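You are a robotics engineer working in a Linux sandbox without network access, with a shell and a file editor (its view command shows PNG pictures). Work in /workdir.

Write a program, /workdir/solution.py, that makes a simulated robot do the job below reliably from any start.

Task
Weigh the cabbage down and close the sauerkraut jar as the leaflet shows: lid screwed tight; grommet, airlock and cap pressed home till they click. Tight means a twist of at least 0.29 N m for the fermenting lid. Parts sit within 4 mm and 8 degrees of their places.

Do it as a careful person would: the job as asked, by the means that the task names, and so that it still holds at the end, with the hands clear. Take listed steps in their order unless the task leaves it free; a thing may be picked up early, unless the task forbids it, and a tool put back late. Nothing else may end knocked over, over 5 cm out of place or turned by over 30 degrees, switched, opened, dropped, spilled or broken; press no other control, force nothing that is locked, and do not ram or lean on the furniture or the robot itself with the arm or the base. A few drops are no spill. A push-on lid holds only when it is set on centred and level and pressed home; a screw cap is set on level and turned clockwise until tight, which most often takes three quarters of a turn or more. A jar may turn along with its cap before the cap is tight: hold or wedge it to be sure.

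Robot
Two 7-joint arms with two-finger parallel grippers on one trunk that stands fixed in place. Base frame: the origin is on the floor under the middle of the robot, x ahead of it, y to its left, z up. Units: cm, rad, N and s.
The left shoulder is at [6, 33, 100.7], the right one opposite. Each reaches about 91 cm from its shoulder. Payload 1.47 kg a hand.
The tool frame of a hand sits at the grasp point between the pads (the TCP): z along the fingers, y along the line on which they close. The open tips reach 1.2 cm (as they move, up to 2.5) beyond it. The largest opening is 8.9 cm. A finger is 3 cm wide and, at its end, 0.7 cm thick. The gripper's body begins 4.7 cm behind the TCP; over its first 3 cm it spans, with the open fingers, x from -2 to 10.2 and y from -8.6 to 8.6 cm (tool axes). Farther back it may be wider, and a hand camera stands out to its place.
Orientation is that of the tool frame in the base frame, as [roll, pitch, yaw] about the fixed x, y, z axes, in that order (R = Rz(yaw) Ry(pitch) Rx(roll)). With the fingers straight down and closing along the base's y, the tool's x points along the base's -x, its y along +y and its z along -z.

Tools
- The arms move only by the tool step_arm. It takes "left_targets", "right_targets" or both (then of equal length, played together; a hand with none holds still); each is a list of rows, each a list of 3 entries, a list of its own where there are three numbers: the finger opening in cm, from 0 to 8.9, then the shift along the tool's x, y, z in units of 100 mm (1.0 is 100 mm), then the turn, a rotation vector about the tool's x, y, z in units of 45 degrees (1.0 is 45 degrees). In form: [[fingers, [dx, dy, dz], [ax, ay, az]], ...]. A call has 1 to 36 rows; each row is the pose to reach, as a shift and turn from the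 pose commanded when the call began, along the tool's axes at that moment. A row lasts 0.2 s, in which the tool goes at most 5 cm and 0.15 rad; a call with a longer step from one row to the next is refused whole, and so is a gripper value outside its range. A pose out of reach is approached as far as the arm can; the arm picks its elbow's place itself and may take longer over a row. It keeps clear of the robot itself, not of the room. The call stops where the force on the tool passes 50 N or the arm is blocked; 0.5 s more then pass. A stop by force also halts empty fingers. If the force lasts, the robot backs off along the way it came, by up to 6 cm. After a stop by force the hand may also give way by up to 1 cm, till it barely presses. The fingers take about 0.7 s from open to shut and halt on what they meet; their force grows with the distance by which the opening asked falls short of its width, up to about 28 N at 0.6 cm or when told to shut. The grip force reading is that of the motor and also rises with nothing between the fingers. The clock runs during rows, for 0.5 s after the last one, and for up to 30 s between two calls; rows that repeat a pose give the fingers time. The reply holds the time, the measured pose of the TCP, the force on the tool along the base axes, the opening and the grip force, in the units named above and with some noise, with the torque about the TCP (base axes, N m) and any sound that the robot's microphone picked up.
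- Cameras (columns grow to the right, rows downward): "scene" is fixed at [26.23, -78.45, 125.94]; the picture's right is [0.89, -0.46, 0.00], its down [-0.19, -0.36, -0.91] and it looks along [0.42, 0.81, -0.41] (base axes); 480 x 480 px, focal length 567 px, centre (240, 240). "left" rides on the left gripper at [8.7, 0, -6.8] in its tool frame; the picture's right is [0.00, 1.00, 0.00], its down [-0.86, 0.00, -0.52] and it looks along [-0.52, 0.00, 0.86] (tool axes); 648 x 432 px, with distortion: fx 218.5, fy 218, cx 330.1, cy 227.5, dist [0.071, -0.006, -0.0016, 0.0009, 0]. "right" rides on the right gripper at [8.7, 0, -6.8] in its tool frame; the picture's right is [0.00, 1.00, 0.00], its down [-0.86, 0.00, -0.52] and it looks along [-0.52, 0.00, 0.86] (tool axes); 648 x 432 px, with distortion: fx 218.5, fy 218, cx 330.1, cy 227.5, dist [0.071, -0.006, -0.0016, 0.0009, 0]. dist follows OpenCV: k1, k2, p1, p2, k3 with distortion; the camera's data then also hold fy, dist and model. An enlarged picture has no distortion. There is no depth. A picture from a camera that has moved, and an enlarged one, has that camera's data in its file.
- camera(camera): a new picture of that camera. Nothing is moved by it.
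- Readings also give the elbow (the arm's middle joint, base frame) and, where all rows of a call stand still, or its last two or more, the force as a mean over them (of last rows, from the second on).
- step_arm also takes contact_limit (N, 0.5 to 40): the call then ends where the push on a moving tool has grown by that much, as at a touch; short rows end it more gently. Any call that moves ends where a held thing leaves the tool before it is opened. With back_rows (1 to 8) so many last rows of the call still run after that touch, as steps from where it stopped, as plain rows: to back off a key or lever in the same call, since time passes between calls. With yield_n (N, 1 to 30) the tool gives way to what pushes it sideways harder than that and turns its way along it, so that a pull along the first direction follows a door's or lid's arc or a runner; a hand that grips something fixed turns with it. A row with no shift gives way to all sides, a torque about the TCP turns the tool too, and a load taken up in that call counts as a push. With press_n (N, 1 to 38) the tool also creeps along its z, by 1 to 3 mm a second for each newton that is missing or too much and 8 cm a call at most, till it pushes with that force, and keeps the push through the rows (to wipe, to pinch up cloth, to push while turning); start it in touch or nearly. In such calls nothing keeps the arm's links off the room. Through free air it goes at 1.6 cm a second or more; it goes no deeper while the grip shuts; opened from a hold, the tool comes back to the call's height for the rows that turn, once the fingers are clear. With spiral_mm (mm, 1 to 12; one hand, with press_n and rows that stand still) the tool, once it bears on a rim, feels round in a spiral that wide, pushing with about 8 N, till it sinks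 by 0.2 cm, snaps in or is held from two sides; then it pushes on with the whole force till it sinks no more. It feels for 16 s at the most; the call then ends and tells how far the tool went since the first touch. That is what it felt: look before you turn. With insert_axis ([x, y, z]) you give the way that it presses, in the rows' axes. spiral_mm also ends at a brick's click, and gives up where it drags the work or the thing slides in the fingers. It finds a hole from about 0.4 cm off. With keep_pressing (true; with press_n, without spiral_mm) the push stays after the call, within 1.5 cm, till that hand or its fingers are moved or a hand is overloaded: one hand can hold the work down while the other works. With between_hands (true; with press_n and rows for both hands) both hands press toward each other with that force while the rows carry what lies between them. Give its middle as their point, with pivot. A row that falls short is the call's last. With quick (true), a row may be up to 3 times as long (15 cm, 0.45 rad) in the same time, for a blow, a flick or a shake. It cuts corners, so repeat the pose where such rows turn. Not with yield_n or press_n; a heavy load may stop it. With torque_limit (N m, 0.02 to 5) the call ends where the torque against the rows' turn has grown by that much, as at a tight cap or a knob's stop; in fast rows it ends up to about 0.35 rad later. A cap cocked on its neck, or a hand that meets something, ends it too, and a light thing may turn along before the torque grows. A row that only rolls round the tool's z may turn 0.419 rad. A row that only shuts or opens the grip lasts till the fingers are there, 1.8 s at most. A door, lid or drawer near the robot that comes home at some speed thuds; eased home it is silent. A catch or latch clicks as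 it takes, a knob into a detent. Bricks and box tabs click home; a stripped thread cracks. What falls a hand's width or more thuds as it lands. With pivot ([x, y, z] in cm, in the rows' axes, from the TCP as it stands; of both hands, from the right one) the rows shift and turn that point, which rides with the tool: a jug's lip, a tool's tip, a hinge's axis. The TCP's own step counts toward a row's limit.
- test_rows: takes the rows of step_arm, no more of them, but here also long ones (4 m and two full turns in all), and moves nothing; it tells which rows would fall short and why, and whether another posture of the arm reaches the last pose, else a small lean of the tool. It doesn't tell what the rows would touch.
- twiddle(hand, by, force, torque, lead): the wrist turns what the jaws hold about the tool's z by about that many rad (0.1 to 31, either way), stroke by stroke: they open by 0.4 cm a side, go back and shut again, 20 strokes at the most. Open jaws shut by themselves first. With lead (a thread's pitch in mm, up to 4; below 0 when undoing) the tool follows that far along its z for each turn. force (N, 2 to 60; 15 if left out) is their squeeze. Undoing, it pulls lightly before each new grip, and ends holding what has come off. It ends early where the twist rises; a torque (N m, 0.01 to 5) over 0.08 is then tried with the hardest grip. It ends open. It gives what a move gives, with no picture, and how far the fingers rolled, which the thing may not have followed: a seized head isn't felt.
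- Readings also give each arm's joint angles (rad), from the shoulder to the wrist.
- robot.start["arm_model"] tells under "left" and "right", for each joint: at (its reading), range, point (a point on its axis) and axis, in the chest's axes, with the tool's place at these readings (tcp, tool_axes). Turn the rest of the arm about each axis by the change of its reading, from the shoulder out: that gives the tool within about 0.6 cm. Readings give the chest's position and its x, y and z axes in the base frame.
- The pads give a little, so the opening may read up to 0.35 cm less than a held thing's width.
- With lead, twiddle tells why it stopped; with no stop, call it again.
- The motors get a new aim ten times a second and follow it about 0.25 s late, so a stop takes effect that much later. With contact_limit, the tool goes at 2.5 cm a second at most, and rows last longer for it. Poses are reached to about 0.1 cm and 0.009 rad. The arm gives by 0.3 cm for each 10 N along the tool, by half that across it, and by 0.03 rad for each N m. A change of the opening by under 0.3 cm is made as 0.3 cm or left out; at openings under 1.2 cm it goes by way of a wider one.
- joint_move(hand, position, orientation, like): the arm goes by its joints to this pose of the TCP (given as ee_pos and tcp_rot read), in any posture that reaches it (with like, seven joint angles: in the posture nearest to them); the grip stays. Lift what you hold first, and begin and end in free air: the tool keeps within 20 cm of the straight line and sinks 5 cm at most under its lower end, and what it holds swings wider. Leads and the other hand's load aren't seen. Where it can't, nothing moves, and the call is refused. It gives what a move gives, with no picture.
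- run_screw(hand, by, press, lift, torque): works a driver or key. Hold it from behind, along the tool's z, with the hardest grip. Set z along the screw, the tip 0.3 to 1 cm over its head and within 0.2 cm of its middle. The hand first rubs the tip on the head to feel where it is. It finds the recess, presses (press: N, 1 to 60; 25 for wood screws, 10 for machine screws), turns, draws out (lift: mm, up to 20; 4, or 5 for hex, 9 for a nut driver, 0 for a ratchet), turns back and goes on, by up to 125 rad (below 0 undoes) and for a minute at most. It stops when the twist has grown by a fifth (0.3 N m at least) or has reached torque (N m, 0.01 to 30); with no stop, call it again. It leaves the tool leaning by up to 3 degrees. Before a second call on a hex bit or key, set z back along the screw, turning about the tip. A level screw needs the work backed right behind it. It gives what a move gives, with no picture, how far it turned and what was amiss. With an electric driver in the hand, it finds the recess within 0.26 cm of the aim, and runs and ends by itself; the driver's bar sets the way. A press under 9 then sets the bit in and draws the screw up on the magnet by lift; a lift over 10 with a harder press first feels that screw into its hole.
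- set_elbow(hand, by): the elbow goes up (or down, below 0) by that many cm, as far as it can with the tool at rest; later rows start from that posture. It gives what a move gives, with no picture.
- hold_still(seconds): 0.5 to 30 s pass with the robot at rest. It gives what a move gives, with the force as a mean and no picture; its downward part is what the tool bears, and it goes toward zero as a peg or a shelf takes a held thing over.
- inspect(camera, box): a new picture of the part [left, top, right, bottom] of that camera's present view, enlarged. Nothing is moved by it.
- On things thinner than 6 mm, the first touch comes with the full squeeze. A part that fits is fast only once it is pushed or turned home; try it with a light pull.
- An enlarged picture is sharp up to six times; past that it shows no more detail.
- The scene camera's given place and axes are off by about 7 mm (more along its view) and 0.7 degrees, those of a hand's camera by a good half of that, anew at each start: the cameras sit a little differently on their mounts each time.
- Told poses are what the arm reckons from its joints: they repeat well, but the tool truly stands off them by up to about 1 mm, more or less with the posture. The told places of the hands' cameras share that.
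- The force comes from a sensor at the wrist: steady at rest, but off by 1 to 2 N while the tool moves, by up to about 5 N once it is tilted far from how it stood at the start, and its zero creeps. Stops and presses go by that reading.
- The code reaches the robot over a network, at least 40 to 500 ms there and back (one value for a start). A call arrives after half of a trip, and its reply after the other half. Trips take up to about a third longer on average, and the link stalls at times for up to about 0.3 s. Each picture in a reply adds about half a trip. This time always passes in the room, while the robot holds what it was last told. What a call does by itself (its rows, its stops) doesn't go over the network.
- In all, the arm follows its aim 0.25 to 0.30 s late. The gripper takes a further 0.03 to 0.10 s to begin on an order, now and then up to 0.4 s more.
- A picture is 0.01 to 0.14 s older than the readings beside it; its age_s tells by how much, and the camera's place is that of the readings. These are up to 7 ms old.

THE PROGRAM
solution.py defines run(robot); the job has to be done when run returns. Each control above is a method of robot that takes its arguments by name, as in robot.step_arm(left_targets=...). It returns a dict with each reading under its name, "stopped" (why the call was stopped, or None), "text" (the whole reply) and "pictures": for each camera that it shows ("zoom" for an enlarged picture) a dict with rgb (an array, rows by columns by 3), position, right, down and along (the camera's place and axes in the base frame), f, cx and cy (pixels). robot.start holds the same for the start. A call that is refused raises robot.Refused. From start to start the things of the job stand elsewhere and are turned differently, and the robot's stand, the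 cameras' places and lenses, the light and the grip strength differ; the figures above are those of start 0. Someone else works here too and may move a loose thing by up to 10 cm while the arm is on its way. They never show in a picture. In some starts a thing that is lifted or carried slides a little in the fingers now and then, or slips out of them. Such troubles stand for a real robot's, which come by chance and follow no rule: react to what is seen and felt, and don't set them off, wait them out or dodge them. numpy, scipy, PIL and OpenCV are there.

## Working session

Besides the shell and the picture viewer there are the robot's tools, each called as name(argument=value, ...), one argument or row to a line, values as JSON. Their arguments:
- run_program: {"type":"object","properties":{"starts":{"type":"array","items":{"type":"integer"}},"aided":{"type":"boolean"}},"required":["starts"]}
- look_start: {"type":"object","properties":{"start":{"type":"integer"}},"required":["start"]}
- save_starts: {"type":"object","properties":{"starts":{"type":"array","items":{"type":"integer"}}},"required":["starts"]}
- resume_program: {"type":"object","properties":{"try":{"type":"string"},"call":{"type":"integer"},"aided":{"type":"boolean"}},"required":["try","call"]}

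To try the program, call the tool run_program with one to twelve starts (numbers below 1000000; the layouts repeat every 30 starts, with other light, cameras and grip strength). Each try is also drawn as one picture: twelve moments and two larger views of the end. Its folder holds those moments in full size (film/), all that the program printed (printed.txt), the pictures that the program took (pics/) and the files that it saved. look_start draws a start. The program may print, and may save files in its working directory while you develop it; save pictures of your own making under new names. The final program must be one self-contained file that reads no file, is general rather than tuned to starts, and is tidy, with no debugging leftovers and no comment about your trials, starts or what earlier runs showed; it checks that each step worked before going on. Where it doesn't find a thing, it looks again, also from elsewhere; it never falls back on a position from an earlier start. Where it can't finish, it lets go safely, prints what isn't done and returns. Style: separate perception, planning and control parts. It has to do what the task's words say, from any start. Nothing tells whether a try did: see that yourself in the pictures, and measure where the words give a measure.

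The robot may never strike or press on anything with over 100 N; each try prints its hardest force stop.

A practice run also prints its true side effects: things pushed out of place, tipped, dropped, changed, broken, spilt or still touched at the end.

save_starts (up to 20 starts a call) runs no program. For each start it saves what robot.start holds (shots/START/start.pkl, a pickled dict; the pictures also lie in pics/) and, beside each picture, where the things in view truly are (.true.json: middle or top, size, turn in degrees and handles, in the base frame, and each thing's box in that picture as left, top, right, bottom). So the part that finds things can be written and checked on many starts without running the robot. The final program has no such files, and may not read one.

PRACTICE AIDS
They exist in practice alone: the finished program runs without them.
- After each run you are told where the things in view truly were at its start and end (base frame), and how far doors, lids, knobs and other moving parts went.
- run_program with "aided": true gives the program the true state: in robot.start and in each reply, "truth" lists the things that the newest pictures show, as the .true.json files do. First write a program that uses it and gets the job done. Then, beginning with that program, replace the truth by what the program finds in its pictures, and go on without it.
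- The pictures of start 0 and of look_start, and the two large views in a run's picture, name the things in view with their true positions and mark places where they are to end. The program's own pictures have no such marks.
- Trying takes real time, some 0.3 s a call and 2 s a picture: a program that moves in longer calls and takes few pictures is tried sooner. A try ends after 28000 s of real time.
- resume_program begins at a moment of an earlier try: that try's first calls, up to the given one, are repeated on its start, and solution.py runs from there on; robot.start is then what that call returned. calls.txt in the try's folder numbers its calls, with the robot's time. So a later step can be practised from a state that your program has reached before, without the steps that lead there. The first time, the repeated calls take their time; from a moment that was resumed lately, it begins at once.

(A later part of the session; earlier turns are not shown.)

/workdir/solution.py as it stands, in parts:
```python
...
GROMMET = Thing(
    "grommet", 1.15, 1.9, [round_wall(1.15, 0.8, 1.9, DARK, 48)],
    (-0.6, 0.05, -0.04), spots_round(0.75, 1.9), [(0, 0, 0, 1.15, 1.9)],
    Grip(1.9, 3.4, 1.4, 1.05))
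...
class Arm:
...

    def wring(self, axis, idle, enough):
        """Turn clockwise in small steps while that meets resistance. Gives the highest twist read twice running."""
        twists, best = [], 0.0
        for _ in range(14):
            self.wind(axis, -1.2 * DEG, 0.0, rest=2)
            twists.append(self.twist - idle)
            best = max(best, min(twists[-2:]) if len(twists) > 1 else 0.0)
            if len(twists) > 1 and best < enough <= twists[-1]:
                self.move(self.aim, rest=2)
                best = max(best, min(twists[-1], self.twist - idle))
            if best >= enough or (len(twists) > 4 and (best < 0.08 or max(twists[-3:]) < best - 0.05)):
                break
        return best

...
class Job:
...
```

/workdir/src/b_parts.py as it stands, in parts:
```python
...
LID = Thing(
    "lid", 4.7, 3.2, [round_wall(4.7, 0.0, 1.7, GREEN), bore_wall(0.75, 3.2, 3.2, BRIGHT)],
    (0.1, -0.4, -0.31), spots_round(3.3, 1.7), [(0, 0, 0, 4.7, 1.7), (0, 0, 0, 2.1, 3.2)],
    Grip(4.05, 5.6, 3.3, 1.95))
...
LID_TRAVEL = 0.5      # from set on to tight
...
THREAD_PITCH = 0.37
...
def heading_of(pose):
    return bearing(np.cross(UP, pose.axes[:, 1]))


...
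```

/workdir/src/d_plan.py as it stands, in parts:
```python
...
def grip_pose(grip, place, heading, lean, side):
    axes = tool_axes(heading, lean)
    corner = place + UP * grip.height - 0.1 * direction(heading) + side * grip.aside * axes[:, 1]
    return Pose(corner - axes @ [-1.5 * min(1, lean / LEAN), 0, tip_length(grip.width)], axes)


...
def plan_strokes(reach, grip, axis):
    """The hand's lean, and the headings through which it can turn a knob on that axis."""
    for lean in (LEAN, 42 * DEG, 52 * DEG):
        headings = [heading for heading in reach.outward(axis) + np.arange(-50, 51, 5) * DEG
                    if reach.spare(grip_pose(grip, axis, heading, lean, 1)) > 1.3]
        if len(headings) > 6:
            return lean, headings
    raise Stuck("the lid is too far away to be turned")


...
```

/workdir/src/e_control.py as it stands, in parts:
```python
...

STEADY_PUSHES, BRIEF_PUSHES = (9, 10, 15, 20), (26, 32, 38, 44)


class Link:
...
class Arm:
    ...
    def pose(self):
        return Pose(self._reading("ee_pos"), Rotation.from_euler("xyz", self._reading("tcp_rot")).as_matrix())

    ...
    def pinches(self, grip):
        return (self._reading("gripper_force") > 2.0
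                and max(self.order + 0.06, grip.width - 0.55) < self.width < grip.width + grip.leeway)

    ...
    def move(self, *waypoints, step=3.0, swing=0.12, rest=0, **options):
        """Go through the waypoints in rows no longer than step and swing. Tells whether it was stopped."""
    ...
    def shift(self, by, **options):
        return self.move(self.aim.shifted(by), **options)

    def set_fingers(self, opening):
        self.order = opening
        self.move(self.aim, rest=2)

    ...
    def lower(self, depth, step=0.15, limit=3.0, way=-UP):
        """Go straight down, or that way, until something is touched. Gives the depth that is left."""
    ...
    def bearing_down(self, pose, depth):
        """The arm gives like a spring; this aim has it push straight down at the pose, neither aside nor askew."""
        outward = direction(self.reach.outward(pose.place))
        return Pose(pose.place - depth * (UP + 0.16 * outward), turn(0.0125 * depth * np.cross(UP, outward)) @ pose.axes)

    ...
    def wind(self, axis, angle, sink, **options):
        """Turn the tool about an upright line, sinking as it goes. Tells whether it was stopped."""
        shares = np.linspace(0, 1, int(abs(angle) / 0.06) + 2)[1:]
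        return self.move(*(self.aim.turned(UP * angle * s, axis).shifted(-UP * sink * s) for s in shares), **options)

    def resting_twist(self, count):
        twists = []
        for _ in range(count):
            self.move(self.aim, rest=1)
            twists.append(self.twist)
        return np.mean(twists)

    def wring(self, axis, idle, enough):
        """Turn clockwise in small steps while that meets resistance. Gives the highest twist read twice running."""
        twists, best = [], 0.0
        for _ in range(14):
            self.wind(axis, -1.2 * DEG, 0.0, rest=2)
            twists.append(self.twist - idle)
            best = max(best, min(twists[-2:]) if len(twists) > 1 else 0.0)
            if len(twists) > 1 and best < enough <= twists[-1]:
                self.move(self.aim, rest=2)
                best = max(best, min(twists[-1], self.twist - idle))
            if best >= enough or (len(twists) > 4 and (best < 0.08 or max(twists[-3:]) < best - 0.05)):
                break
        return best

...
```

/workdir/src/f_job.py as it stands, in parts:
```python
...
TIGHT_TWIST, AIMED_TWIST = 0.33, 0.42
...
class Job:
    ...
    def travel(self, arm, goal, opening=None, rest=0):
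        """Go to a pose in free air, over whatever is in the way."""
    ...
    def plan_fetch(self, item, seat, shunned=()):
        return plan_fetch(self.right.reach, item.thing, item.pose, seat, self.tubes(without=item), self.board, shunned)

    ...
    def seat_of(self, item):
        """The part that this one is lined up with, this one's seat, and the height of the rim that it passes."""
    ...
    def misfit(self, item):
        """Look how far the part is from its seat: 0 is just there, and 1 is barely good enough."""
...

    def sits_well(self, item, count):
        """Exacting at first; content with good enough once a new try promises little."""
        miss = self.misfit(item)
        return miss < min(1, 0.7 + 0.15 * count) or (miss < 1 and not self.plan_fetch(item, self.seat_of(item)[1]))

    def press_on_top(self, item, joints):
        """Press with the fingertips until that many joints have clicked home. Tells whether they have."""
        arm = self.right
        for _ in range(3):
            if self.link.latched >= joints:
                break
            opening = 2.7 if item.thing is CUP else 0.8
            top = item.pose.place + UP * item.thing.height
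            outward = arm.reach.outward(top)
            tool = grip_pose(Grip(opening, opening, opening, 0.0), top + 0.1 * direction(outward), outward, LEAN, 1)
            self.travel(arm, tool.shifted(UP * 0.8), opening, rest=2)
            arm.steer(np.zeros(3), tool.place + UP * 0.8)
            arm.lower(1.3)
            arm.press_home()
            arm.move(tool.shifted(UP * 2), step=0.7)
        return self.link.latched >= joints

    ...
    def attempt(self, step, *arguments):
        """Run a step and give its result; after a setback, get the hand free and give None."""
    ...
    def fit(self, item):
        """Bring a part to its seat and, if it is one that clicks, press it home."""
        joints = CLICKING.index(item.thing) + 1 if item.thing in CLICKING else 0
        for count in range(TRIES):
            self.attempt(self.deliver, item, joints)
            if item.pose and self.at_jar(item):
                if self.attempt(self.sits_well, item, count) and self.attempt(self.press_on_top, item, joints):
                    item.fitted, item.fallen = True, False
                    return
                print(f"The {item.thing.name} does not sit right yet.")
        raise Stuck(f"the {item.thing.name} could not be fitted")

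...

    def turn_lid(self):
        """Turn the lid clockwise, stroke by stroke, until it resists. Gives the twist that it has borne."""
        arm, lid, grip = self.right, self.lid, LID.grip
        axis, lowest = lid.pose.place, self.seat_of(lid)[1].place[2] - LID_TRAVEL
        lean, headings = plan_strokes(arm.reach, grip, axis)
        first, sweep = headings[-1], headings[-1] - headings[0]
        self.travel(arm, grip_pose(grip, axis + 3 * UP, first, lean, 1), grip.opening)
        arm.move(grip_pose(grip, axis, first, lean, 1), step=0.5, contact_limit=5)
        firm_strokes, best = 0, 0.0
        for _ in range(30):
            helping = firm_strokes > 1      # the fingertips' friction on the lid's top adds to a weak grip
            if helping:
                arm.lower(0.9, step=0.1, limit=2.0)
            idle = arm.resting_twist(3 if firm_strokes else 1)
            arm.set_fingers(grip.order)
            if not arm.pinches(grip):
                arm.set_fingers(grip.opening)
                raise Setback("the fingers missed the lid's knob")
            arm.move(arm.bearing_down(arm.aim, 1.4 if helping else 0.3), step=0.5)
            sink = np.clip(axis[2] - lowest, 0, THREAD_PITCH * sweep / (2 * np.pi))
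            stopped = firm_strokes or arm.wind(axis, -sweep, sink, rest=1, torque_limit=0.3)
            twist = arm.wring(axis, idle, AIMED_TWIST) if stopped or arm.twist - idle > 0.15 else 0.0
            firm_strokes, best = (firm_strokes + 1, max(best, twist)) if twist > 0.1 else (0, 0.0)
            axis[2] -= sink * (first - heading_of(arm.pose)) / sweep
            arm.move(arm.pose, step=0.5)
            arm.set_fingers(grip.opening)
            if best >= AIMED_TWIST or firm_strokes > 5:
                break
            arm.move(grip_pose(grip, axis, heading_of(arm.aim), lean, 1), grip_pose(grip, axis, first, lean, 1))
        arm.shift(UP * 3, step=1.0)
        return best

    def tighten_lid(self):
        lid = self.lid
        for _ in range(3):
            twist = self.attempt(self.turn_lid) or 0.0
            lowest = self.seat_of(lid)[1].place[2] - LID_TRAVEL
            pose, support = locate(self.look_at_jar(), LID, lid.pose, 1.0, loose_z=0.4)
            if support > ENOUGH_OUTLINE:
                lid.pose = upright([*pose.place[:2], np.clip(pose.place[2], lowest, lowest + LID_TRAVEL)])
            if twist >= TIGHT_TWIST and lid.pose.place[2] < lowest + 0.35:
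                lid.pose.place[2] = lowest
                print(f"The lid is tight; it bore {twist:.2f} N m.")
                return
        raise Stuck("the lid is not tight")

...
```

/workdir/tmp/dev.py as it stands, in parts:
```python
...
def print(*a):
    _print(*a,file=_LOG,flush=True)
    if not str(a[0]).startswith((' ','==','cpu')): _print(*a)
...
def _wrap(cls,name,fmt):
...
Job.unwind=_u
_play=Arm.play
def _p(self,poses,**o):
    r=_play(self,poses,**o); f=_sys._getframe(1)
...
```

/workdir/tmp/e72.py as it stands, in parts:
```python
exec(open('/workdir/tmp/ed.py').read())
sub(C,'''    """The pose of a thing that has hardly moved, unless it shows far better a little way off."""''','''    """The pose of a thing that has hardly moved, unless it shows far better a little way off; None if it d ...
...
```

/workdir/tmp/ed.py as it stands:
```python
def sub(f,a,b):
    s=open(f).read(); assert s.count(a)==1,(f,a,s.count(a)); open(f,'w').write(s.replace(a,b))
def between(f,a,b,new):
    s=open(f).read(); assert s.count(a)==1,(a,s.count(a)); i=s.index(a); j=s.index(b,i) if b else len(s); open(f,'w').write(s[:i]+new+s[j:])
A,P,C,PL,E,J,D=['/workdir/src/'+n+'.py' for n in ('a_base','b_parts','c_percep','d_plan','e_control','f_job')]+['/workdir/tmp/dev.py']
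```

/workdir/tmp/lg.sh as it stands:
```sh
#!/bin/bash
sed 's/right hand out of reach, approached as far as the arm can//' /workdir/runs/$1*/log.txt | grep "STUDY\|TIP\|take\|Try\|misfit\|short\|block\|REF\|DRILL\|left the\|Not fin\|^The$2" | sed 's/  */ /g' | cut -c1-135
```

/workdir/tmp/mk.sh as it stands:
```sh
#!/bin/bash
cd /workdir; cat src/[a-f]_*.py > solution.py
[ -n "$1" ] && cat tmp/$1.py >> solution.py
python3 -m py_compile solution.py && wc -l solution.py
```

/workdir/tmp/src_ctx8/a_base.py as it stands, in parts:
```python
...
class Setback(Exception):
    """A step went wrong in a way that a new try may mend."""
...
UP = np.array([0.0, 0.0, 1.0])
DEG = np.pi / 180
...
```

```bash
cd /workdir; grep "^   [qQ] \|reach\|Try\|UNW" runs/073_start97/log.txt | sed 's/  */ /g; s/right hand out of reach, approached as far as the arm can//' | cut -c1-140 | head -50
```

```text
 q [-0.02 1.08 0.58 0.8 -0.15 0.95 -0.77] elbow [ 34. -30.71 110.51] spare 1.32 h 58
 Q [ 0.47 1.02 -0.16 0.81 -0.29 0.94 0.92] elbow [ 31.09 -21.19 111.6 ] spare 1.41 h -22
 q [-0.02 1.07 0.56 0.81 -0.13 0.94 -0.78] elbow [ 33.91 -30.7 110.8 ] spare 1.40 h 58
 Q [ 0.47 1.02 -0.16 0.82 -0.3 0.94 0.93] elbow [ 31.12 -21.31 111.61] spare 1.44 h -22
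 q [-0.02 1.09 0.57 0.8 -0.13 0.95 -0.78] elbow [ 34.01 -30.6 110.5 ] spare 1.28 h 58
 Q [ 0.48 1.02 -0.19 0.81 -0.27 0.94 0.92] elbow [ 31. -21.07 111.5 ] spare 1.44 h -22
 q [-0.02 1.09 0.58 0.8 -0.15 0.94 -0.77] elbow [ 33.99 -30.69 110.4 ] spare 1.27 h 58
 Q [ 0.47 1.02 -0.16 0.81 -0.29 0.94 0.92] elbow [ 31.11 -21.29 111.49] spare 1.43 h -22
 q [-0.01 1.09 0.56 0.8 -0.13 0.94 -0.78] elbow [ 34.01 -30.6 110.39] spare 1.27 h 58
 Q [ 0.48 1.02 -0.19 0.82 -0.26 0.93 0.91] elbow [ 30.99 -21.11 111.51] spare 1.48 h -22
 [56] [': row 3 (row 3: the arm is stretched; short by 0.3 cm and 0.017 rad)'] z 91.32
 [60] [': row 1 (row 1: the arm is stretched; short by 0.8 cm and 0.035 rad)'] z 91.41
 q [ 0.48 1.27 -0.28 0.35 -0.21 1.25 1.13] elbow [ 32.71 -20.49 104.59] spare -0.01 h -37
 [69] [': row 3 (row 3: the arm is stretched; short by 0.3 cm and 0.017 rad)'] z 91.62
 [73] [': row 1 (row 1: the arm is stretched; short by 1.4 cm and 0.07 rad)'] z 91.65
 q [ 0.5 1.27 -0.33 0.34 -0.17 1.27 1.2 ] elbow [ 32.7 -20.39 104.48] spare 0.02 h -41
 [77] [': row 1 (row 1: the arm is stretched; short by 0.1 cm and 0.052 rad)'] z 91.93
 Q [ 0.52 1.24 -0.33 0.41 -0.18 1.24 1.21] elbow [ 32.4 -20.1 105.6] spare -0.04 h -41
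 [81] [': row 3 (row 3: the arm is stretched; short by 0.3 cm and 0.017 rad)'] z 91.96
 [85] [': row 3 (row 3: the arm is stretched; short by 0.3 cm and 0.017 rad)'] z 92.04
 [87] [': row 3 (row 3: the arm is stretched; short by 0.3 cm and 0.017 rad)'] z 92.1
 [89] [': row 2 (row 2: the arm is stretched; short by 0.3 cm and 0.017 rad)'] z 92.12
 [94] [': row 1 (row 1: the arm is stretched; short by 3.1 cm and 0.122 rad)'] z 92.14
 q [ 0.59 1.09 -0.38 0.67 -0.2 1.18 1.41] elbow [ 30.6 -18.89 109.78] spare 0.59 h -51
Trying again: the fingers missed the lid's knob.
 q [ 0.04 1.04 0.39 0.84 0.06 0.91 -0.85] elbow [ 33.6 -29.82 111.39] spare 1.54 h 58
 Q [ 0.28 0.85 0.04 1.16 -0. 0.58 -0.04] elbow [ 30.49 -25.7 116. ] spare 4.64 h 20
```

```bash
cd /workdir; cat > tmp/e73.py <<'EOF'
exec(open('/workdir/tmp/ed.py').read())
between(J,'    def sits_well(','    def press_on_top(','''    def sits_well(self, item, joints, count):
        """A click tells so. Else exacting at first, and content with good enough once a new try promises little."""
        miss, seat = self.misfit(item), self.seat_of(item)[1]
        if 0 < joints <= self.link.latched:
            item.pose = item.pose if miss < 1 else seat
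            return True
        return miss < min(1, 0.7 + 0.15 * count) or (miss < 1 and not self.plan_fetch(item, seat))

''')
sub(J,'self.attempt(self.sits_well, item, count)','self.attempt(self.sits_well, item, joints, count)')
between(J,'    def turn_lid(','    def tighten_lid(','''    def turn_lid(self):
        """Turn the lid clockwise, stroke by stroke, until it resists. Gives the twist that it has borne."""
        arm, lid, grip = self.right, self.lid, LID.grip
        axis, lowest = lid.pose.place, self.seat_of(lid)[1].place[2] - LID_TRAVEL
        lean, first, last = plan_strokes(arm.reach, grip, axis)
        self.travel(arm, grip_pose(grip, axis + 3 * UP, first, lean, 1), grip.opening)
        arm.move(grip_pose(grip, axis, first, lean, 1), step=0.5, contact_limit=5)
        resisting, firm_strokes, best = False, 0, 0.0
        for _ in range(30):
            idle = self.take_knob(bear_on_top=firm_strokes > 1)
            twist = arm.wring(axis, idle, AIMED_TWIST) if resisting else 0.0
            if twist < FIRM_TWIST:
                sweep = heading_of(arm.aim) - last
                sink = np.clip(axis[2] - lowest, 0, THREAD_PITCH * sweep / (2 * np.pi))
                stopped = arm.wind(axis, -sweep, sink, rest=1, torque_limit=0.3)
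                resisting, left = stopped or arm.twist - idle > 0.15, max(0.0, heading_of(arm.pose) - last)
                axis[2] -= sink * (1 - left / sweep)
                if stopped and left > 12 * DEG:
                    twist = arm.wring(axis, idle, AIMED_TWIST)
            firm_strokes, best = (firm_strokes + 1, max(best, twist)) if twist >= FIRM_TWIST else (0, 0.0)
            arm.move(arm.pose, step=0.5)
            arm.set_fingers(grip.opening)
            if best >= AIMED_TWIST or firm_strokes > 5:
                break
            arm.move(*(grip_pose(grip, axis, heading, lean, 1) for heading in (max(last, heading_of(arm.aim)), first)))
        arm.shift(UP * 3, step=1.0)
        return best

    def take_knob(self, bear_on_top):
        """Grip the lid's knob and bear down on it. Gives the twist that the sensor reads with none applied.

        With the fingertips on the lid's top, their friction there adds to a weak grip."""
        arm, grip = self.right, LID.grip
        if bear_on_top:
            arm.lower(0.9, step=0.1, limit=2.0)
        arm.move(arm.aim, rest=1)
        idle = arm.twist
        arm.set_fingers(grip.order)
        if not arm.pinches(grip):
            arm.set_fingers(grip.opening)
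            raise Setback("the fingers missed the lid's knob")
        arm.move(arm.bearing_down(arm.aim, 1.4 if bear_on_top else 0.3), step=0.5)
        return idle

''')
between(E,'    def resting_twist(','    def wring(','')
sub(E,'(best < 0.08 or max','(best < FIRM_TWIST or max')
sub(E,'STEADY_PUSHES, BRIEF_PUSHES = (9, 10, 15, 20), (26, 32, 38, 44)\n','STEADY_PUSHES, BRIEF_PUSHES = (9, 10, 15, 20), (26, 32, 38, 44)\nFIRM_TWIST = 0.22     # more than the friction of a thread that still runs\n')
sub(PL,'''    """The hand's lean, and the headings through which it can turn a knob on that axis."""''','''    """The hand's lean, and the first and last heading of a stroke that turns a knob on that axis clockwise."""''')
sub(PL,'return lean, headings\n','return lean, headings[-1], headings[0]\n')
sub(D,"_play=Arm.play\n","_wrap(Job,'take_knob',lambda s,a,r:'idle %.2f'%r)\n_play=Arm.play\n")
EOF
python3 tmp/e73.py; tmp/mk.sh dev; python3 - <<'EOF'
import glob,re,collections,numpy as np
S=collections.defaultdict(list)
for f in glob.glob('/workdir/runs/07[02]*/log.txt')+glob.glob('/workdir/runs/047*/log.txt'):
    for l in open(f):
        m=re.match(r' +\[\d+\] (\S+) +(.{7}) \[.*?\] s (\S+) d \[(.*?)\]',l)
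        if m: S[m[1],m[2]].append((float(m[3]),*np.array(m[4].split(),float)))
for k in sorted(S):
    a=np.array(S[k]); 
    if k[0]!='measure_bas': print('%-12s %-8s n %3d'%(*k,len(a)),'lowest s',np.sort(a[:,0])[:4],'max dxy %.2f'%np.hypot(a[:,1],a[:,2]).max(),'dz %.2f..%.2f'%(a[:,3].min(),a[:,3].max()))
EOF
```

```text
2196 solution.py
HELD          weight  n  97 lowest s [0.63 0.72 0.73 0.77] max dxy 0.19 dz -0.46..0.19
HELD         at bell  n  31 lowest s [0.75 0.79 0.88 0.92] max dxy 0.06 dz 0.00..0.00
HELD         grommet  n  32 lowest s [0.35 0.72 0.82 0.84] max dxy 0.09 dz -0.30..0.01
HELD         lid      n  31 lowest s [0.73 0.81 0.81 0.82] max dxy 0.09 dz -0.06..0.04
HELD         ng ring  n  43 lowest s [0.85 0.9  0.9  0.9 ] max dxy 0.42 dz -0.63..0.32
HELD         ock cup  n  31 lowest s [0.96 0.98 0.98 0.98] max dxy 0.06 dz -0.04..0.06
HELD         ss disc  n  32 lowest s [0.85 0.87 0.87 0.88] max dxy 0.07 dz -0.54..0.04
HELD         ust cap  n  34 lowest s [0.77 0.78 0.8  0.83] max dxy 0.22 dz -0.05..0.04
measure       weight  n  99 lowest s [1. 1. 1. 1.] max dxy 0.07 dz -0.06..0.26
measure      at bell  n  31 lowest s [0.9 1.  1.  1. ] max dxy 0.03 dz 0.06..0.34
measure      grommet  n  31 lowest s [0.92 0.92 0.92 0.94] max dxy 0.03 dz -0.19..0.14
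measure      lid      n  31 lowest s [0.93 0.93 0.94 0.96] max dxy 0.04 dz -0.13..0.15
measure      ng ring  n  33 lowest s [1. 1. 1. 1.] max dxy 0.04 dz -0.24..0.15
measure      ock cup  n  32 lowest s [0.99 1.   1.   1.  ] max dxy 0.04 dz -0.17..0.11
measure      ss disc  n  32 lowest s [1. 1. 1. 1.] max dxy 0.02 dz -0.22..0.09
measure      ust cap  n  33 lowest s [1. 1. 1. 1.] max dxy 0.05 dz -0.19..0.13
measure_jar  jar      n  48 lowest s [0.98 0.99 1.   1.  ] max dxy 1.30 dz -0.15..0.13
misfit        weight  n 127 lowest s [0.52 0.86 0.87 0.87] max dxy 0.42 dz -0.30..0.21
misfit       at bell  n  31 lowest s [0.98 0.98 1.   1.  ] max dxy 0.16 dz -0.08..0.24
misfit       grommet  n  32 lowest s [0.65 0.73 0.75 0.75] max dxy 0.08 dz -0.06..0.51
misfit       lid      n  31 lowest s [0.92 0.93 0.93 0.94] max dxy 0.13 dz -0.06..0.01
misfit       ng ring  n  32 lowest s [0.75 0.78 0.8  0.8 ] max dxy 0.23 dz -0.04..0.38
misfit       ock cup  n  31 lowest s [0.88 0.89 0.9  0.92] max dxy 0.07 dz -0.08..0.00
misfit       ss disc  n  32 lowest s [0.9  0.9  0.9  0.92] max dxy 0.17 dz -0.05..0.06
misfit       ust cap  n  31 lowest s [0.9  0.93 0.97 0.99] max dxy 0.11 dz -0.07..0.15
pick_up       weight  n 100 lowest s [0.73 0.78 0.9  0.91] max dxy 0.21 dz -0.09..0.14
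pick_up      at bell  n  31 lowest s [1. 1. 1. 1.] max dxy 0.10 dz 0.00..0.00
pick_up      grommet  n  32 lowest s [0.67 0.9  0.92 0.98] max dxy 0.14 dz -0.10..0.04
pick_up      lid      n  31 lowest s [0.8  0.81 0.81 0.83] max dxy 0.10 dz -0.11..0.17
pick_up      ng ring  n  34 lowest s [0.65 0.91 0.94 0.95] max dxy 0.12 dz -0.14..0.15
pick_up      ock cup  n  32 lowest s [0.69 0.74 0.78 0.79] max dxy 0.09 dz -0.12..0.07
pick_up      ss disc  n  32 lowest s [0.98 0.98 1.   1.  ] max dxy 0.07 dz -0.14..0.14
pick_up      ust cap  n  33 lowest s [0.94 0.94 0.94 0.94] max dxy 0.09 dz -0.11..0.12
sight        lid      n 192 lowest s [0.75 0.75 0.78 0.8 ] max dxy 1.25 dz -0.33..0.29
tighten_lid  lid      n  33 lowest s [0.92 0.92 0.93 0.94] max dxy 0.12 dz -0.09..0.19
```

```bash
cd /workdir; cat > tmp/x_lid.py <<'EOF'

_f2=Job.fit
def _f3(s,item):
    if item.thing is GROMMET: raise SystemExit
    _f2(s,item)
Job.fit=_f3
EOF
cat tmp/x_lid.py >> solution.py
```

```text
(no output)
```

resume_program(
  try="072_start97",
  call=151,
  aided=true,
)

```text
start 97: the program ran to its end; ended at 462 s after 60 calls; force stops 0; side effects: none; picture: runs/074_start97/film.png
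truly, at the start (base frame, cm): press disc middle [62.5, 3.5, 76.7], turned -90.0 degrees; half weight middle [62.5, 12.4, 76.5], turned -90.0 degrees; half weight middle [73.0, 12.4, 76.5], turned -90.0 degrees; sealing ring middle [62.5, -7.6, 75.4], turned -90.0 degrees; float bell middle [60.0, -29.0, 76.5], turned -90.0 degrees; fermenting lid middle [62.5, -19.8, 76.6], turned -90.0 degrees; rubber grommet middle [74.0, -25.0, 77.4], turned -90.0 degrees; airlock cup middle [74.0, -30.8, 78.9], turned -90.0 degrees; dust cap middle [66.5, -31.2, 75.6], turned -90.0 degrees
truly, at the end (base frame, cm): press disc middle [81.4, -9.1, 85.3], turned -94.0 degrees; half weight middle [81.6, -6.9, 85.4], turned 89.0 degrees; half weight middle [81.4, -11.2, 85.4], turned -91.0 degrees; float bell middle [60.0, -29.0, 76.5], turned -90.0 degrees; fermenting lid middle [81.5, -9.0, 88.0], turned 172.0 degrees; rubber grommet middle [74.0, -25.0, 77.4], turned -90.0 degrees; airlock cup middle [74.0, -30.8, 78.9], turned -90.0 degrees; dust cap middle [66.5, -31.2, 75.6], turned -90.0 degrees; sauerkraut jar middle [81.5, -9.0, 81.3], turned -94.0 degrees; slate slab middle [73.5, -9.0, 75.7], turned -90.0 degrees; airlock leaflet middle [106.1, -2.6, 87.3], turned -92.0 degrees
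The lid is tight; it bore 0.42 N m.
```

```bash
cd /workdir; sed 's/  */ /g' runs/074_start97/log.txt | cut -c1-110
```

```text
 [2] misfit weight [81.67 -7.95 83.83] s 0.21 d [ 0.19 -0.74 0.04] tilt 0.0 yaw 64.1 err [ 0.28 -0.82 -0.07] T
 [4] misfit weight [ 81.41 -10.3 83.81] s 0.25 d [-0.17 0.51 0.02] tilt 0.0 yaw -69.1 err [-0.1 0.57 -0.09] Tt
 [9] take_knob idle -0.11
 h 15 z 91.63 Tz 0.05 F [-0.9 -0.7 3.2] w 4.08
 h -22 z 91.57 Tz 0.04 F [-0.7 -1.2 4.2] w 4.08
 [17] take_knob idle -0.10
 h 15 z 91.55 Tz 0.06 F [-0.9 -0.8 3. ] w 3.96
 h -22 z 91.51 Tz 0.02 F [-0.3 -0.1 4.4] w 3.96
 [25] take_knob idle -0.09
 h 15 z 91.49 Tz 0.01 F [0.5 0.6 4.1] w 4.08
 h -22 z 91.48 Tz 0.02 F [ 1. -0.6 3.8] w 4.08
 [33] take_knob idle -0.11
 h 15 z 91.43 Tz 0.05 F [-1.5 -1.5 4.3] w 4.08
 h -22 z 91.4 Tz 0.03 F [-0.7 -1.3 4.3] w 4.08
 [41] take_knob idle -0.10
 h 15 z 91.32 Tz 0.04 F [-1.3 -0.8 4.5] w 3.96
 h -22 z 91.28 Tz 0.02 F [ 0.1 -0.3 4. ] w 3.96
 [49] take_knob idle -0.10
 h 15 z 91.24 Tz 0.05 F [-2. -0.4 4.6] w 4.08
 [51] ['stopped in row 8 (right hand): the torque grew by the amount asked'] z 91.19
 h -6 z 91.19 Tz -0.08 F [-1.4 -0.6 2.1] w 4.08
 h -7 z 91.19 Tz 0.18 F [-0.4 -0.5 1.1] w 4.08
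 h -8 z 91.19 Tz 0.25 F [ 0.8 -0.9 1.1] w 4.08
 h -9 z 91.19 Tz 0.38 F [ 0.3 -0.4 0.7] w 4.08
 h -9 z 91.19 Tz 0.32 F [ 0.9 -0.2 0.8] w 4.08
 [60] tighten_lid lid [81.5 -9. 86.33] s 1.00 d [-0.01 0. -0.04] tilt 0.0 err [ 0. 0. -0.07] Ttilt 0
The lid is tight; it bore 0.42 N m.
cpu 1 s
```

```bash
cd /workdir; cat >> tmp/dev.py <<'EOF'
_sf=Arm.set_fingers
def _sf2(s,o):
    _sf(s,o)
    if o==LID.grip.opening and _sys._getframe(1).f_code.co_name=='turn_lid': print('        open at h %.0f Tz %.2f'%(heading_of(s.pose)/DEG,s.twist))
Arm.set_fingers=_sf2
EOF
tmp/mk.sh dev; cat tmp/x_lid.py >> solution.py
```

```text
2201 solution.py
```

resume_program(
  try="072_start97",
  call=151,
  aided=true,
)

```text
start 97: the program ran to its end; ended at 464 s after 61 calls; force stops 0; side effects: none; picture: runs/075_start97/film.png
truly, at the start (base frame, cm): press disc middle [62.5, 3.5, 76.7], turned -90.0 degrees; half weight middle [62.5, 12.4, 76.5], turned -90.0 degrees; half weight middle [73.0, 12.4, 76.5], turned -90.0 degrees; sealing ring middle [62.5, -7.6, 75.4], turned -90.0 degrees; float bell middle [60.0, -29.0, 76.5], turned -90.0 degrees; fermenting lid middle [62.5, -19.8, 76.6], turned -90.0 degrees; rubber grommet middle [74.0, -25.0, 77.4], turned -90.0 degrees; airlock cup middle [74.0, -30.8, 78.9], turned -90.0 degrees; dust cap middle [66.5, -31.2, 75.6], turned -90.0 degrees
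truly, at the end (base frame, cm): press disc middle [81.4, -9.1, 85.3], turned -94.0 degrees; half weight middle [81.6, -6.9, 85.4], turned 89.0 degrees; half weight middle [81.4, -11.2, 85.4], turned -91.0 degrees; float bell middle [60.0, -29.0, 76.5], turned -90.0 degrees; fermenting lid middle [81.5, -9.0, 88.0], turned 172.0 degrees; rubber grommet middle [74.0, -25.0, 77.4], turned -90.0 degrees; airlock cup middle [74.0, -30.8, 78.9], turned -90.0 degrees; dust cap middle [66.5, -31.2, 75.6], turned -90.0 degrees; sauerkraut jar middle [81.5, -9.0, 81.3], turned -94.0 degrees; slate slab middle [73.5, -9.0, 75.7], turned -90.0 degrees; airlock leaflet middle [106.1, -2.6, 87.3], turned -92.0 degrees
The lid is tight; it bore 0.46 N m.
```

```bash
cd /workdir; sed 's/  */ /g' runs/075_start97/log.txt | cut -c1-110 | tail -n +3
```

```text
 [9] take_knob idle -0.08
 h 15 z 91.66 Tz 0.04 F [-1.5 -0.9 4.1] w 4.08
 h -22 z 91.61 Tz 0.03 F [-0.2 -0.7 4.3] w 4.08
 open at h -22 Tz -0.01
 [17] take_knob idle -0.10
 h 15 z 91.59 Tz 0.03 F [-1.4 -0.4 3.8] w 3.96
 h -22 z 91.56 Tz 0.04 F [-1. -0.7 4.5] w 3.96
 open at h -22 Tz 0.00
 [25] take_knob idle -0.09
 h 15 z 91.45 Tz 0.03 F [ 0.8 -0.3 4.1] w 4.08
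 h -22 z 91.39 Tz 0.03 F [-0.8 -0.4 4.7] w 4.08
 open at h -22 Tz -0.01
 [33] take_knob idle -0.10
 h 15 z 91.38 Tz 0.03 F [-1.9 -1.7 4.3] w 4.08
 h -22 z 91.32 Tz 0.03 F [-0.1 -1.1 4.3] w 4.08
 open at h -22 Tz -0.01
 [41] take_knob idle -0.10
 h 15 z 91.32 Tz 0.04 F [-1.5 -0.7 4.4] w 3.96
 h -22 z 91.28 Tz 0.02 F [-0.4 -0.7 4.3] w 3.96
 open at h -22 Tz 0.01
 [49] take_knob idle -0.12
 h 14 z 91.21 Tz 0.02 F [-2.1 -0.2 4.3] w 4.08
 [51] ['stopped in row 8 (right hand): the torque grew by the amount asked'] z 91.16
 h -6 z 91.16 Tz -0.07 F [-0.3 0.2 1.6] w 4.08
 h -6 z 91.16 Tz 0.2 F [-0.4 -0.4 1. ] w 4.08
 h -7 z 91.16 Tz 0.2 F [ 0.9 -1.3 1. ] w 4.08
 h -8 z 91.16 Tz 0.28 F [ 0.3 -0.9 1.1] w 4.08
 h -9 z 91.16 Tz 0.34 F [ 0.4 -0.7 0.8] w 4.08
 h -9 z 91.16 Tz 0.36 F [ 0.7 -0.9 0.8] w 4.08
 open at h -9 Tz 0.01
 [61] tighten_lid lid [81.48 -9. 86.32] s 1.00 d [-0.04 0. -0.05] tilt 0.0 err [-0.02 0. -0.08] Ttilt 0
The lid is tight; it bore 0.46 N m.
cpu 1 s
```

```bash
cd /workdir; cat > tmp/e74.py <<'EOF'
exec(open('/workdir/tmp/ed.py').read())
between(J,'        resisting, firm_strokes, best = False','    def tighten_lid(','''        resisting, firm_strokes, best, zero = False, 0, 0.0, arm.twist
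        for _ in range(30):
            self.take_knob(bear_on_top=firm_strokes > 0)
            twist = arm.wring(axis, zero, AIMED_TWIST) if resisting else 0.0
            if twist < FIRM_TWIST:
                sweep = heading_of(arm.aim) - last
                sink = np.clip(axis[2] - lowest, 0, THREAD_PITCH * sweep / (2 * np.pi))
                stopped = arm.wind(axis, -sweep, sink, rest=1, torque_limit=0.3)
                resisting, left = stopped or arm.twist - zero > 0.15, max(0.0, heading_of(arm.pose) - last)
                axis[2] -= sink * (1 - left / sweep)
                if stopped and left > 12 * DEG:
                    twist = arm.wring(axis, zero, AIMED_TWIST)
            arm.move(arm.pose, step=0.5)
            arm.set_fingers(grip.opening)
            twist, zero = twist + zero - arm.twist, arm.twist     # the sensor's zero shifts as the hand turns
            firm_strokes, best = (firm_strokes + 1, max(best, twist)) if twist >= FIRM_TWIST else (0, 0.0)
            if best >= AIMED_TWIST or firm_strokes > 4:
                break
            arm.move(*(grip_pose(grip, axis, heading, lean, 1) for heading in (max(last, heading_of(arm.aim)), first)))
        arm.shift(UP * 3, step=1.0)
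        return best

    def take_knob(self, bear_on_top):
        """Grip the lid's knob and bear down; with the fingertips on the lid's top, their friction adds to the grip."""
        arm, grip = self.right, LID.grip
        if bear_on_top:
            arm.lower(0.9, step=0.1, limit=2.0)
        arm.set_fingers(grip.order)
        if not arm.pinches(grip):
            arm.set_fingers(grip.opening)
            raise Setback("the fingers missed the lid's knob")
        arm.move(arm.bearing_down(arm.aim, 1.4 if bear_on_top else 0.3), step=0.5)

''')
sub(E,'def wring(self, axis, idle, enough)','def wring(self, axis, zero, enough)')
sub(E,'twists.append(self.twist - idle)','twists.append(self.twist - zero)')
sub(E,'min(twists[-1], self.twist - idle)','min(twists[-1], self.twist - zero)')
sub(D,"_wrap(Job,'take_knob',lambda s,a,r:'idle %.2f'%r)\n","")
EOF
python3 tmp/e74.py; tmp/mk.sh dev; cat tmp/x_lid.py >> solution.py
```

```text
2196 solution.py
```

resume_program(
  try="072_start97",
  call=151,
  aided=true,
)

```text
start 97: the program ran to its end; ended at 486 s after 72 calls; force stops 0; side effects: none; picture: runs/076_start97/film.png
truly, at the start (base frame, cm): press disc middle [62.5, 3.5, 76.7], turned -90.0 degrees; half weight middle [62.5, 12.4, 76.5], turned -90.0 degrees; half weight middle [73.0, 12.4, 76.5], turned -90.0 degrees; sealing ring middle [62.5, -7.6, 75.4], turned -90.0 degrees; float bell middle [60.0, -29.0, 76.5], turned -90.0 degrees; fermenting lid middle [62.5, -19.8, 76.6], turned -90.0 degrees; rubber grommet middle [74.0, -25.0, 77.4], turned -90.0 degrees; airlock cup middle [74.0, -30.8, 78.9], turned -90.0 degrees; dust cap middle [66.5, -31.2, 75.6], turned -90.0 degrees
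truly, at the end (base frame, cm): press disc middle [81.4, -9.1, 85.3], turned -94.0 degrees; half weight middle [81.6, -6.9, 85.4], turned 89.0 degrees; half weight middle [81.4, -11.2, 85.4], turned -91.0 degrees; float bell middle [60.0, -29.0, 76.5], turned -90.0 degrees; fermenting lid middle [81.5, -9.0, 88.0], turned 172.0 degrees; rubber grommet middle [74.0, -25.0, 77.4], turned -90.0 degrees; airlock cup middle [74.0, -30.8, 78.9], turned -90.0 degrees; dust cap middle [66.5, -31.2, 75.6], turned -90.0 degrees; sauerkraut jar middle [81.5, -9.0, 81.3], turned -94.0 degrees; slate slab middle [73.5, -9.0, 75.7], turned -90.0 degrees; airlock leaflet middle [106.1, -2.6, 87.3], turned -92.0 degrees
The lid is tight; it bore 0.53 N m.
```

```bash
cd /workdir; sed 's/  */ /g' runs/076_start97/log.txt | cut -c1-110 | tail -n 32; cp runs/072_start105/ck_*_tighten.pkl tmp/resume.pkl; ls runs/072_start105/ck_*_tighten.pkl; for f in runs/07[02]*/log.txt; do echo -n "$(basename $(dirname $f)) "; awk '/== fit lid/{p=1} /== fit grommet/{p=0} p' $f | grep "pick_up h" | sed 's/.* f \([0-9.]*\) q.*/\1/' | tr '\n' ' '; done
```

```text
 h -22 z 91.41 Tz 0.02 F [-1.3 -0.8 4.4] w 4.08
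 open at h -21 Tz 0.00
 h 15 z 91.43 Tz 0.04 F [-1.5 -1.2 4.4] w 4.08
 h -22 z 91.37 Tz 0.02 F [-0.4 -1.5 4.5] w 4.08
 open at h -22 Tz 0.01
 h 15 z 91.31 Tz 0.04 F [-1.8 -0.9 4.2] w 3.96
 h -22 z 91.27 Tz 0.06 F [-0.4 -0.7 4. ] w 3.96
 open at h -22 Tz 0.02
 h 15 z 91.19 Tz 0.04 F [-0.9 0.3 3.9] w 4.08
 [45] ['stopped in row 7 (right hand): the torque grew by the amount asked'] z 91.15
 h -5 z 91.15 Tz -0.11 F [0.8 0.4 2.3] w 4.08
 h -5 z 91.15 Tz 0.24 F [-0.2 -0.7 1.3] w 4.08
 h -6 z 91.15 Tz 0.4 F [ 0.2 -0.8 1.1] w 4.08
 h -8 z 91.16 Tz 0.37 F [-0.3 -1.4 1.1] w 4.08
 h -9 z 91.16 Tz 0.42 F [ 0.2 -0.8 1.1] w 4.08
 h -10 z 91.16 Tz 0.37 F [-0.6 -1.2 0.9] w 4.08
 h -11 z 91.16 Tz 0.3 F [-0.7 -0.8 1.1] w 4.08
 h -12 z 91.16 Tz 0.3 F [-0.1 -0.9 0.9] w 4.08
 h -14 z 91.16 Tz 0.33 F [-0.1 -0.9 1. ] w 4.08
 h -16 z 91.15 Tz 0.24 F [ 1. -1. 1.] w 4.04
 h -18 z 91.16 Tz 0.16 F [-0.9 -1. 1. ] w 4.04
 open at h -17 Tz 0.02
 [60] ['stopped in row 8 (right hand): CONTACT'] z 90.75
 [62] lower left 0.35 foot None
 h 58 z 90.93 Tz 0.39 F [-1.2 0.8 15.6] w 4.08
 h 57 z 90.92 Tz 0.45 F [-0.8 0.8 15.9] w 4.08
 h 57 z 90.92 Tz 0.46 F [-2.2 0.2 16.2] w 4.08
 h 57 z 90.92 Tz -0.3 F [-1.8 0.4 1.7] w 4.08
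 open at h 57 Tz -0.08
 [72] tighten_lid lid [81.49 -9.02 86.3 ] s 0.99 d [-0.02 -0.02 -0.07] tilt 0.0 err [-0.01 -0.02 -0.1 ] Ttilt 
The lid is tight; it bore 0.53 N m.
cpu 1 s
runs/072_start105/ck_151_tighten.pkl
070_start74 27.1 070_start78 18.8 070_start79 16.6 070_start90 21.7 070_start91 21.9 070_start92 19.3 070_start93 27.5 070_start94 18.0 072_start100 27.4 072_start101 22.2 072_start102 27.3 072_start103 27.3 072_start104 19.7 072_start105 27.3 072_start106 22.1 072_start95 18.1 072_start96 27.2 072_start97 19.3 072_start98 16.8 072_start99 21.1 
```

```bash
cd /workdir; ls; ls tmp | head -100; wc -l src/*; cat tmp/mk.sh
```

```text
__pycache__
pics
runs
shots
solution.py
src
start0
tmp
a.png
an.py
an2.py
b.png
base.py
c.png
cases.pkl
chk.py
dev.py
dsheet.py
e1.py
e2.py
e3.py
e4.py
e5.py
e6.py
e7.py
e70.py
e71.py
e72.py
e73.py
e74.py
e8.py
ed.py
fitk.py
fj.py
fk.py
ik.py
k.py
lg.sh
m1.png
m2.png
m3.png
mk.sh
mont.py
o.png
pr.sh
resume.pkl
s.png
sheet.py
solution_046.py
src_before_tip
src_ctx5
src_ctx6
src_ctx7
src_ctx8
t1.py
t10.py
t11.py
t12.py
t2.py
t20.py
t21.py
t22.py
t23.py
t24.py
t3.py
t30.py
t31.py
t32.py
t33.py
t34.py
t35.py
t4.py
t40.py
t41.py
t42.py
t43.py
t44.py
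t45.py
t46.py
t47.py
t48.py
t5.py
t50.py
t51.py
t52.py
t53.py
t54.py
t55.py
t56.py
t6.py
t7.py
t9.py
v1.py
v2.py
vw.py
x1.py
x2.py
x_after.py
x_drop.py
x_lid.py
x_over.py
x_q.py
x_slip.py
x_stop.py
x_tq.py
x_up.py
    96 src/a_base.py
   308 src/b_parts.py
   383 src/c_percep.py
   319 src/d_plan.py
   221 src/e_control.py
   743 src/f_job.py
  2070 total
#!/bin/bash
cd /workdir; cat src/[a-f]_*.py > solution.py
[ -n "$1" ] && cat tmp/$1.py >> solution.py
python3 -m py_compile solution.py && wc -l solution.py
```

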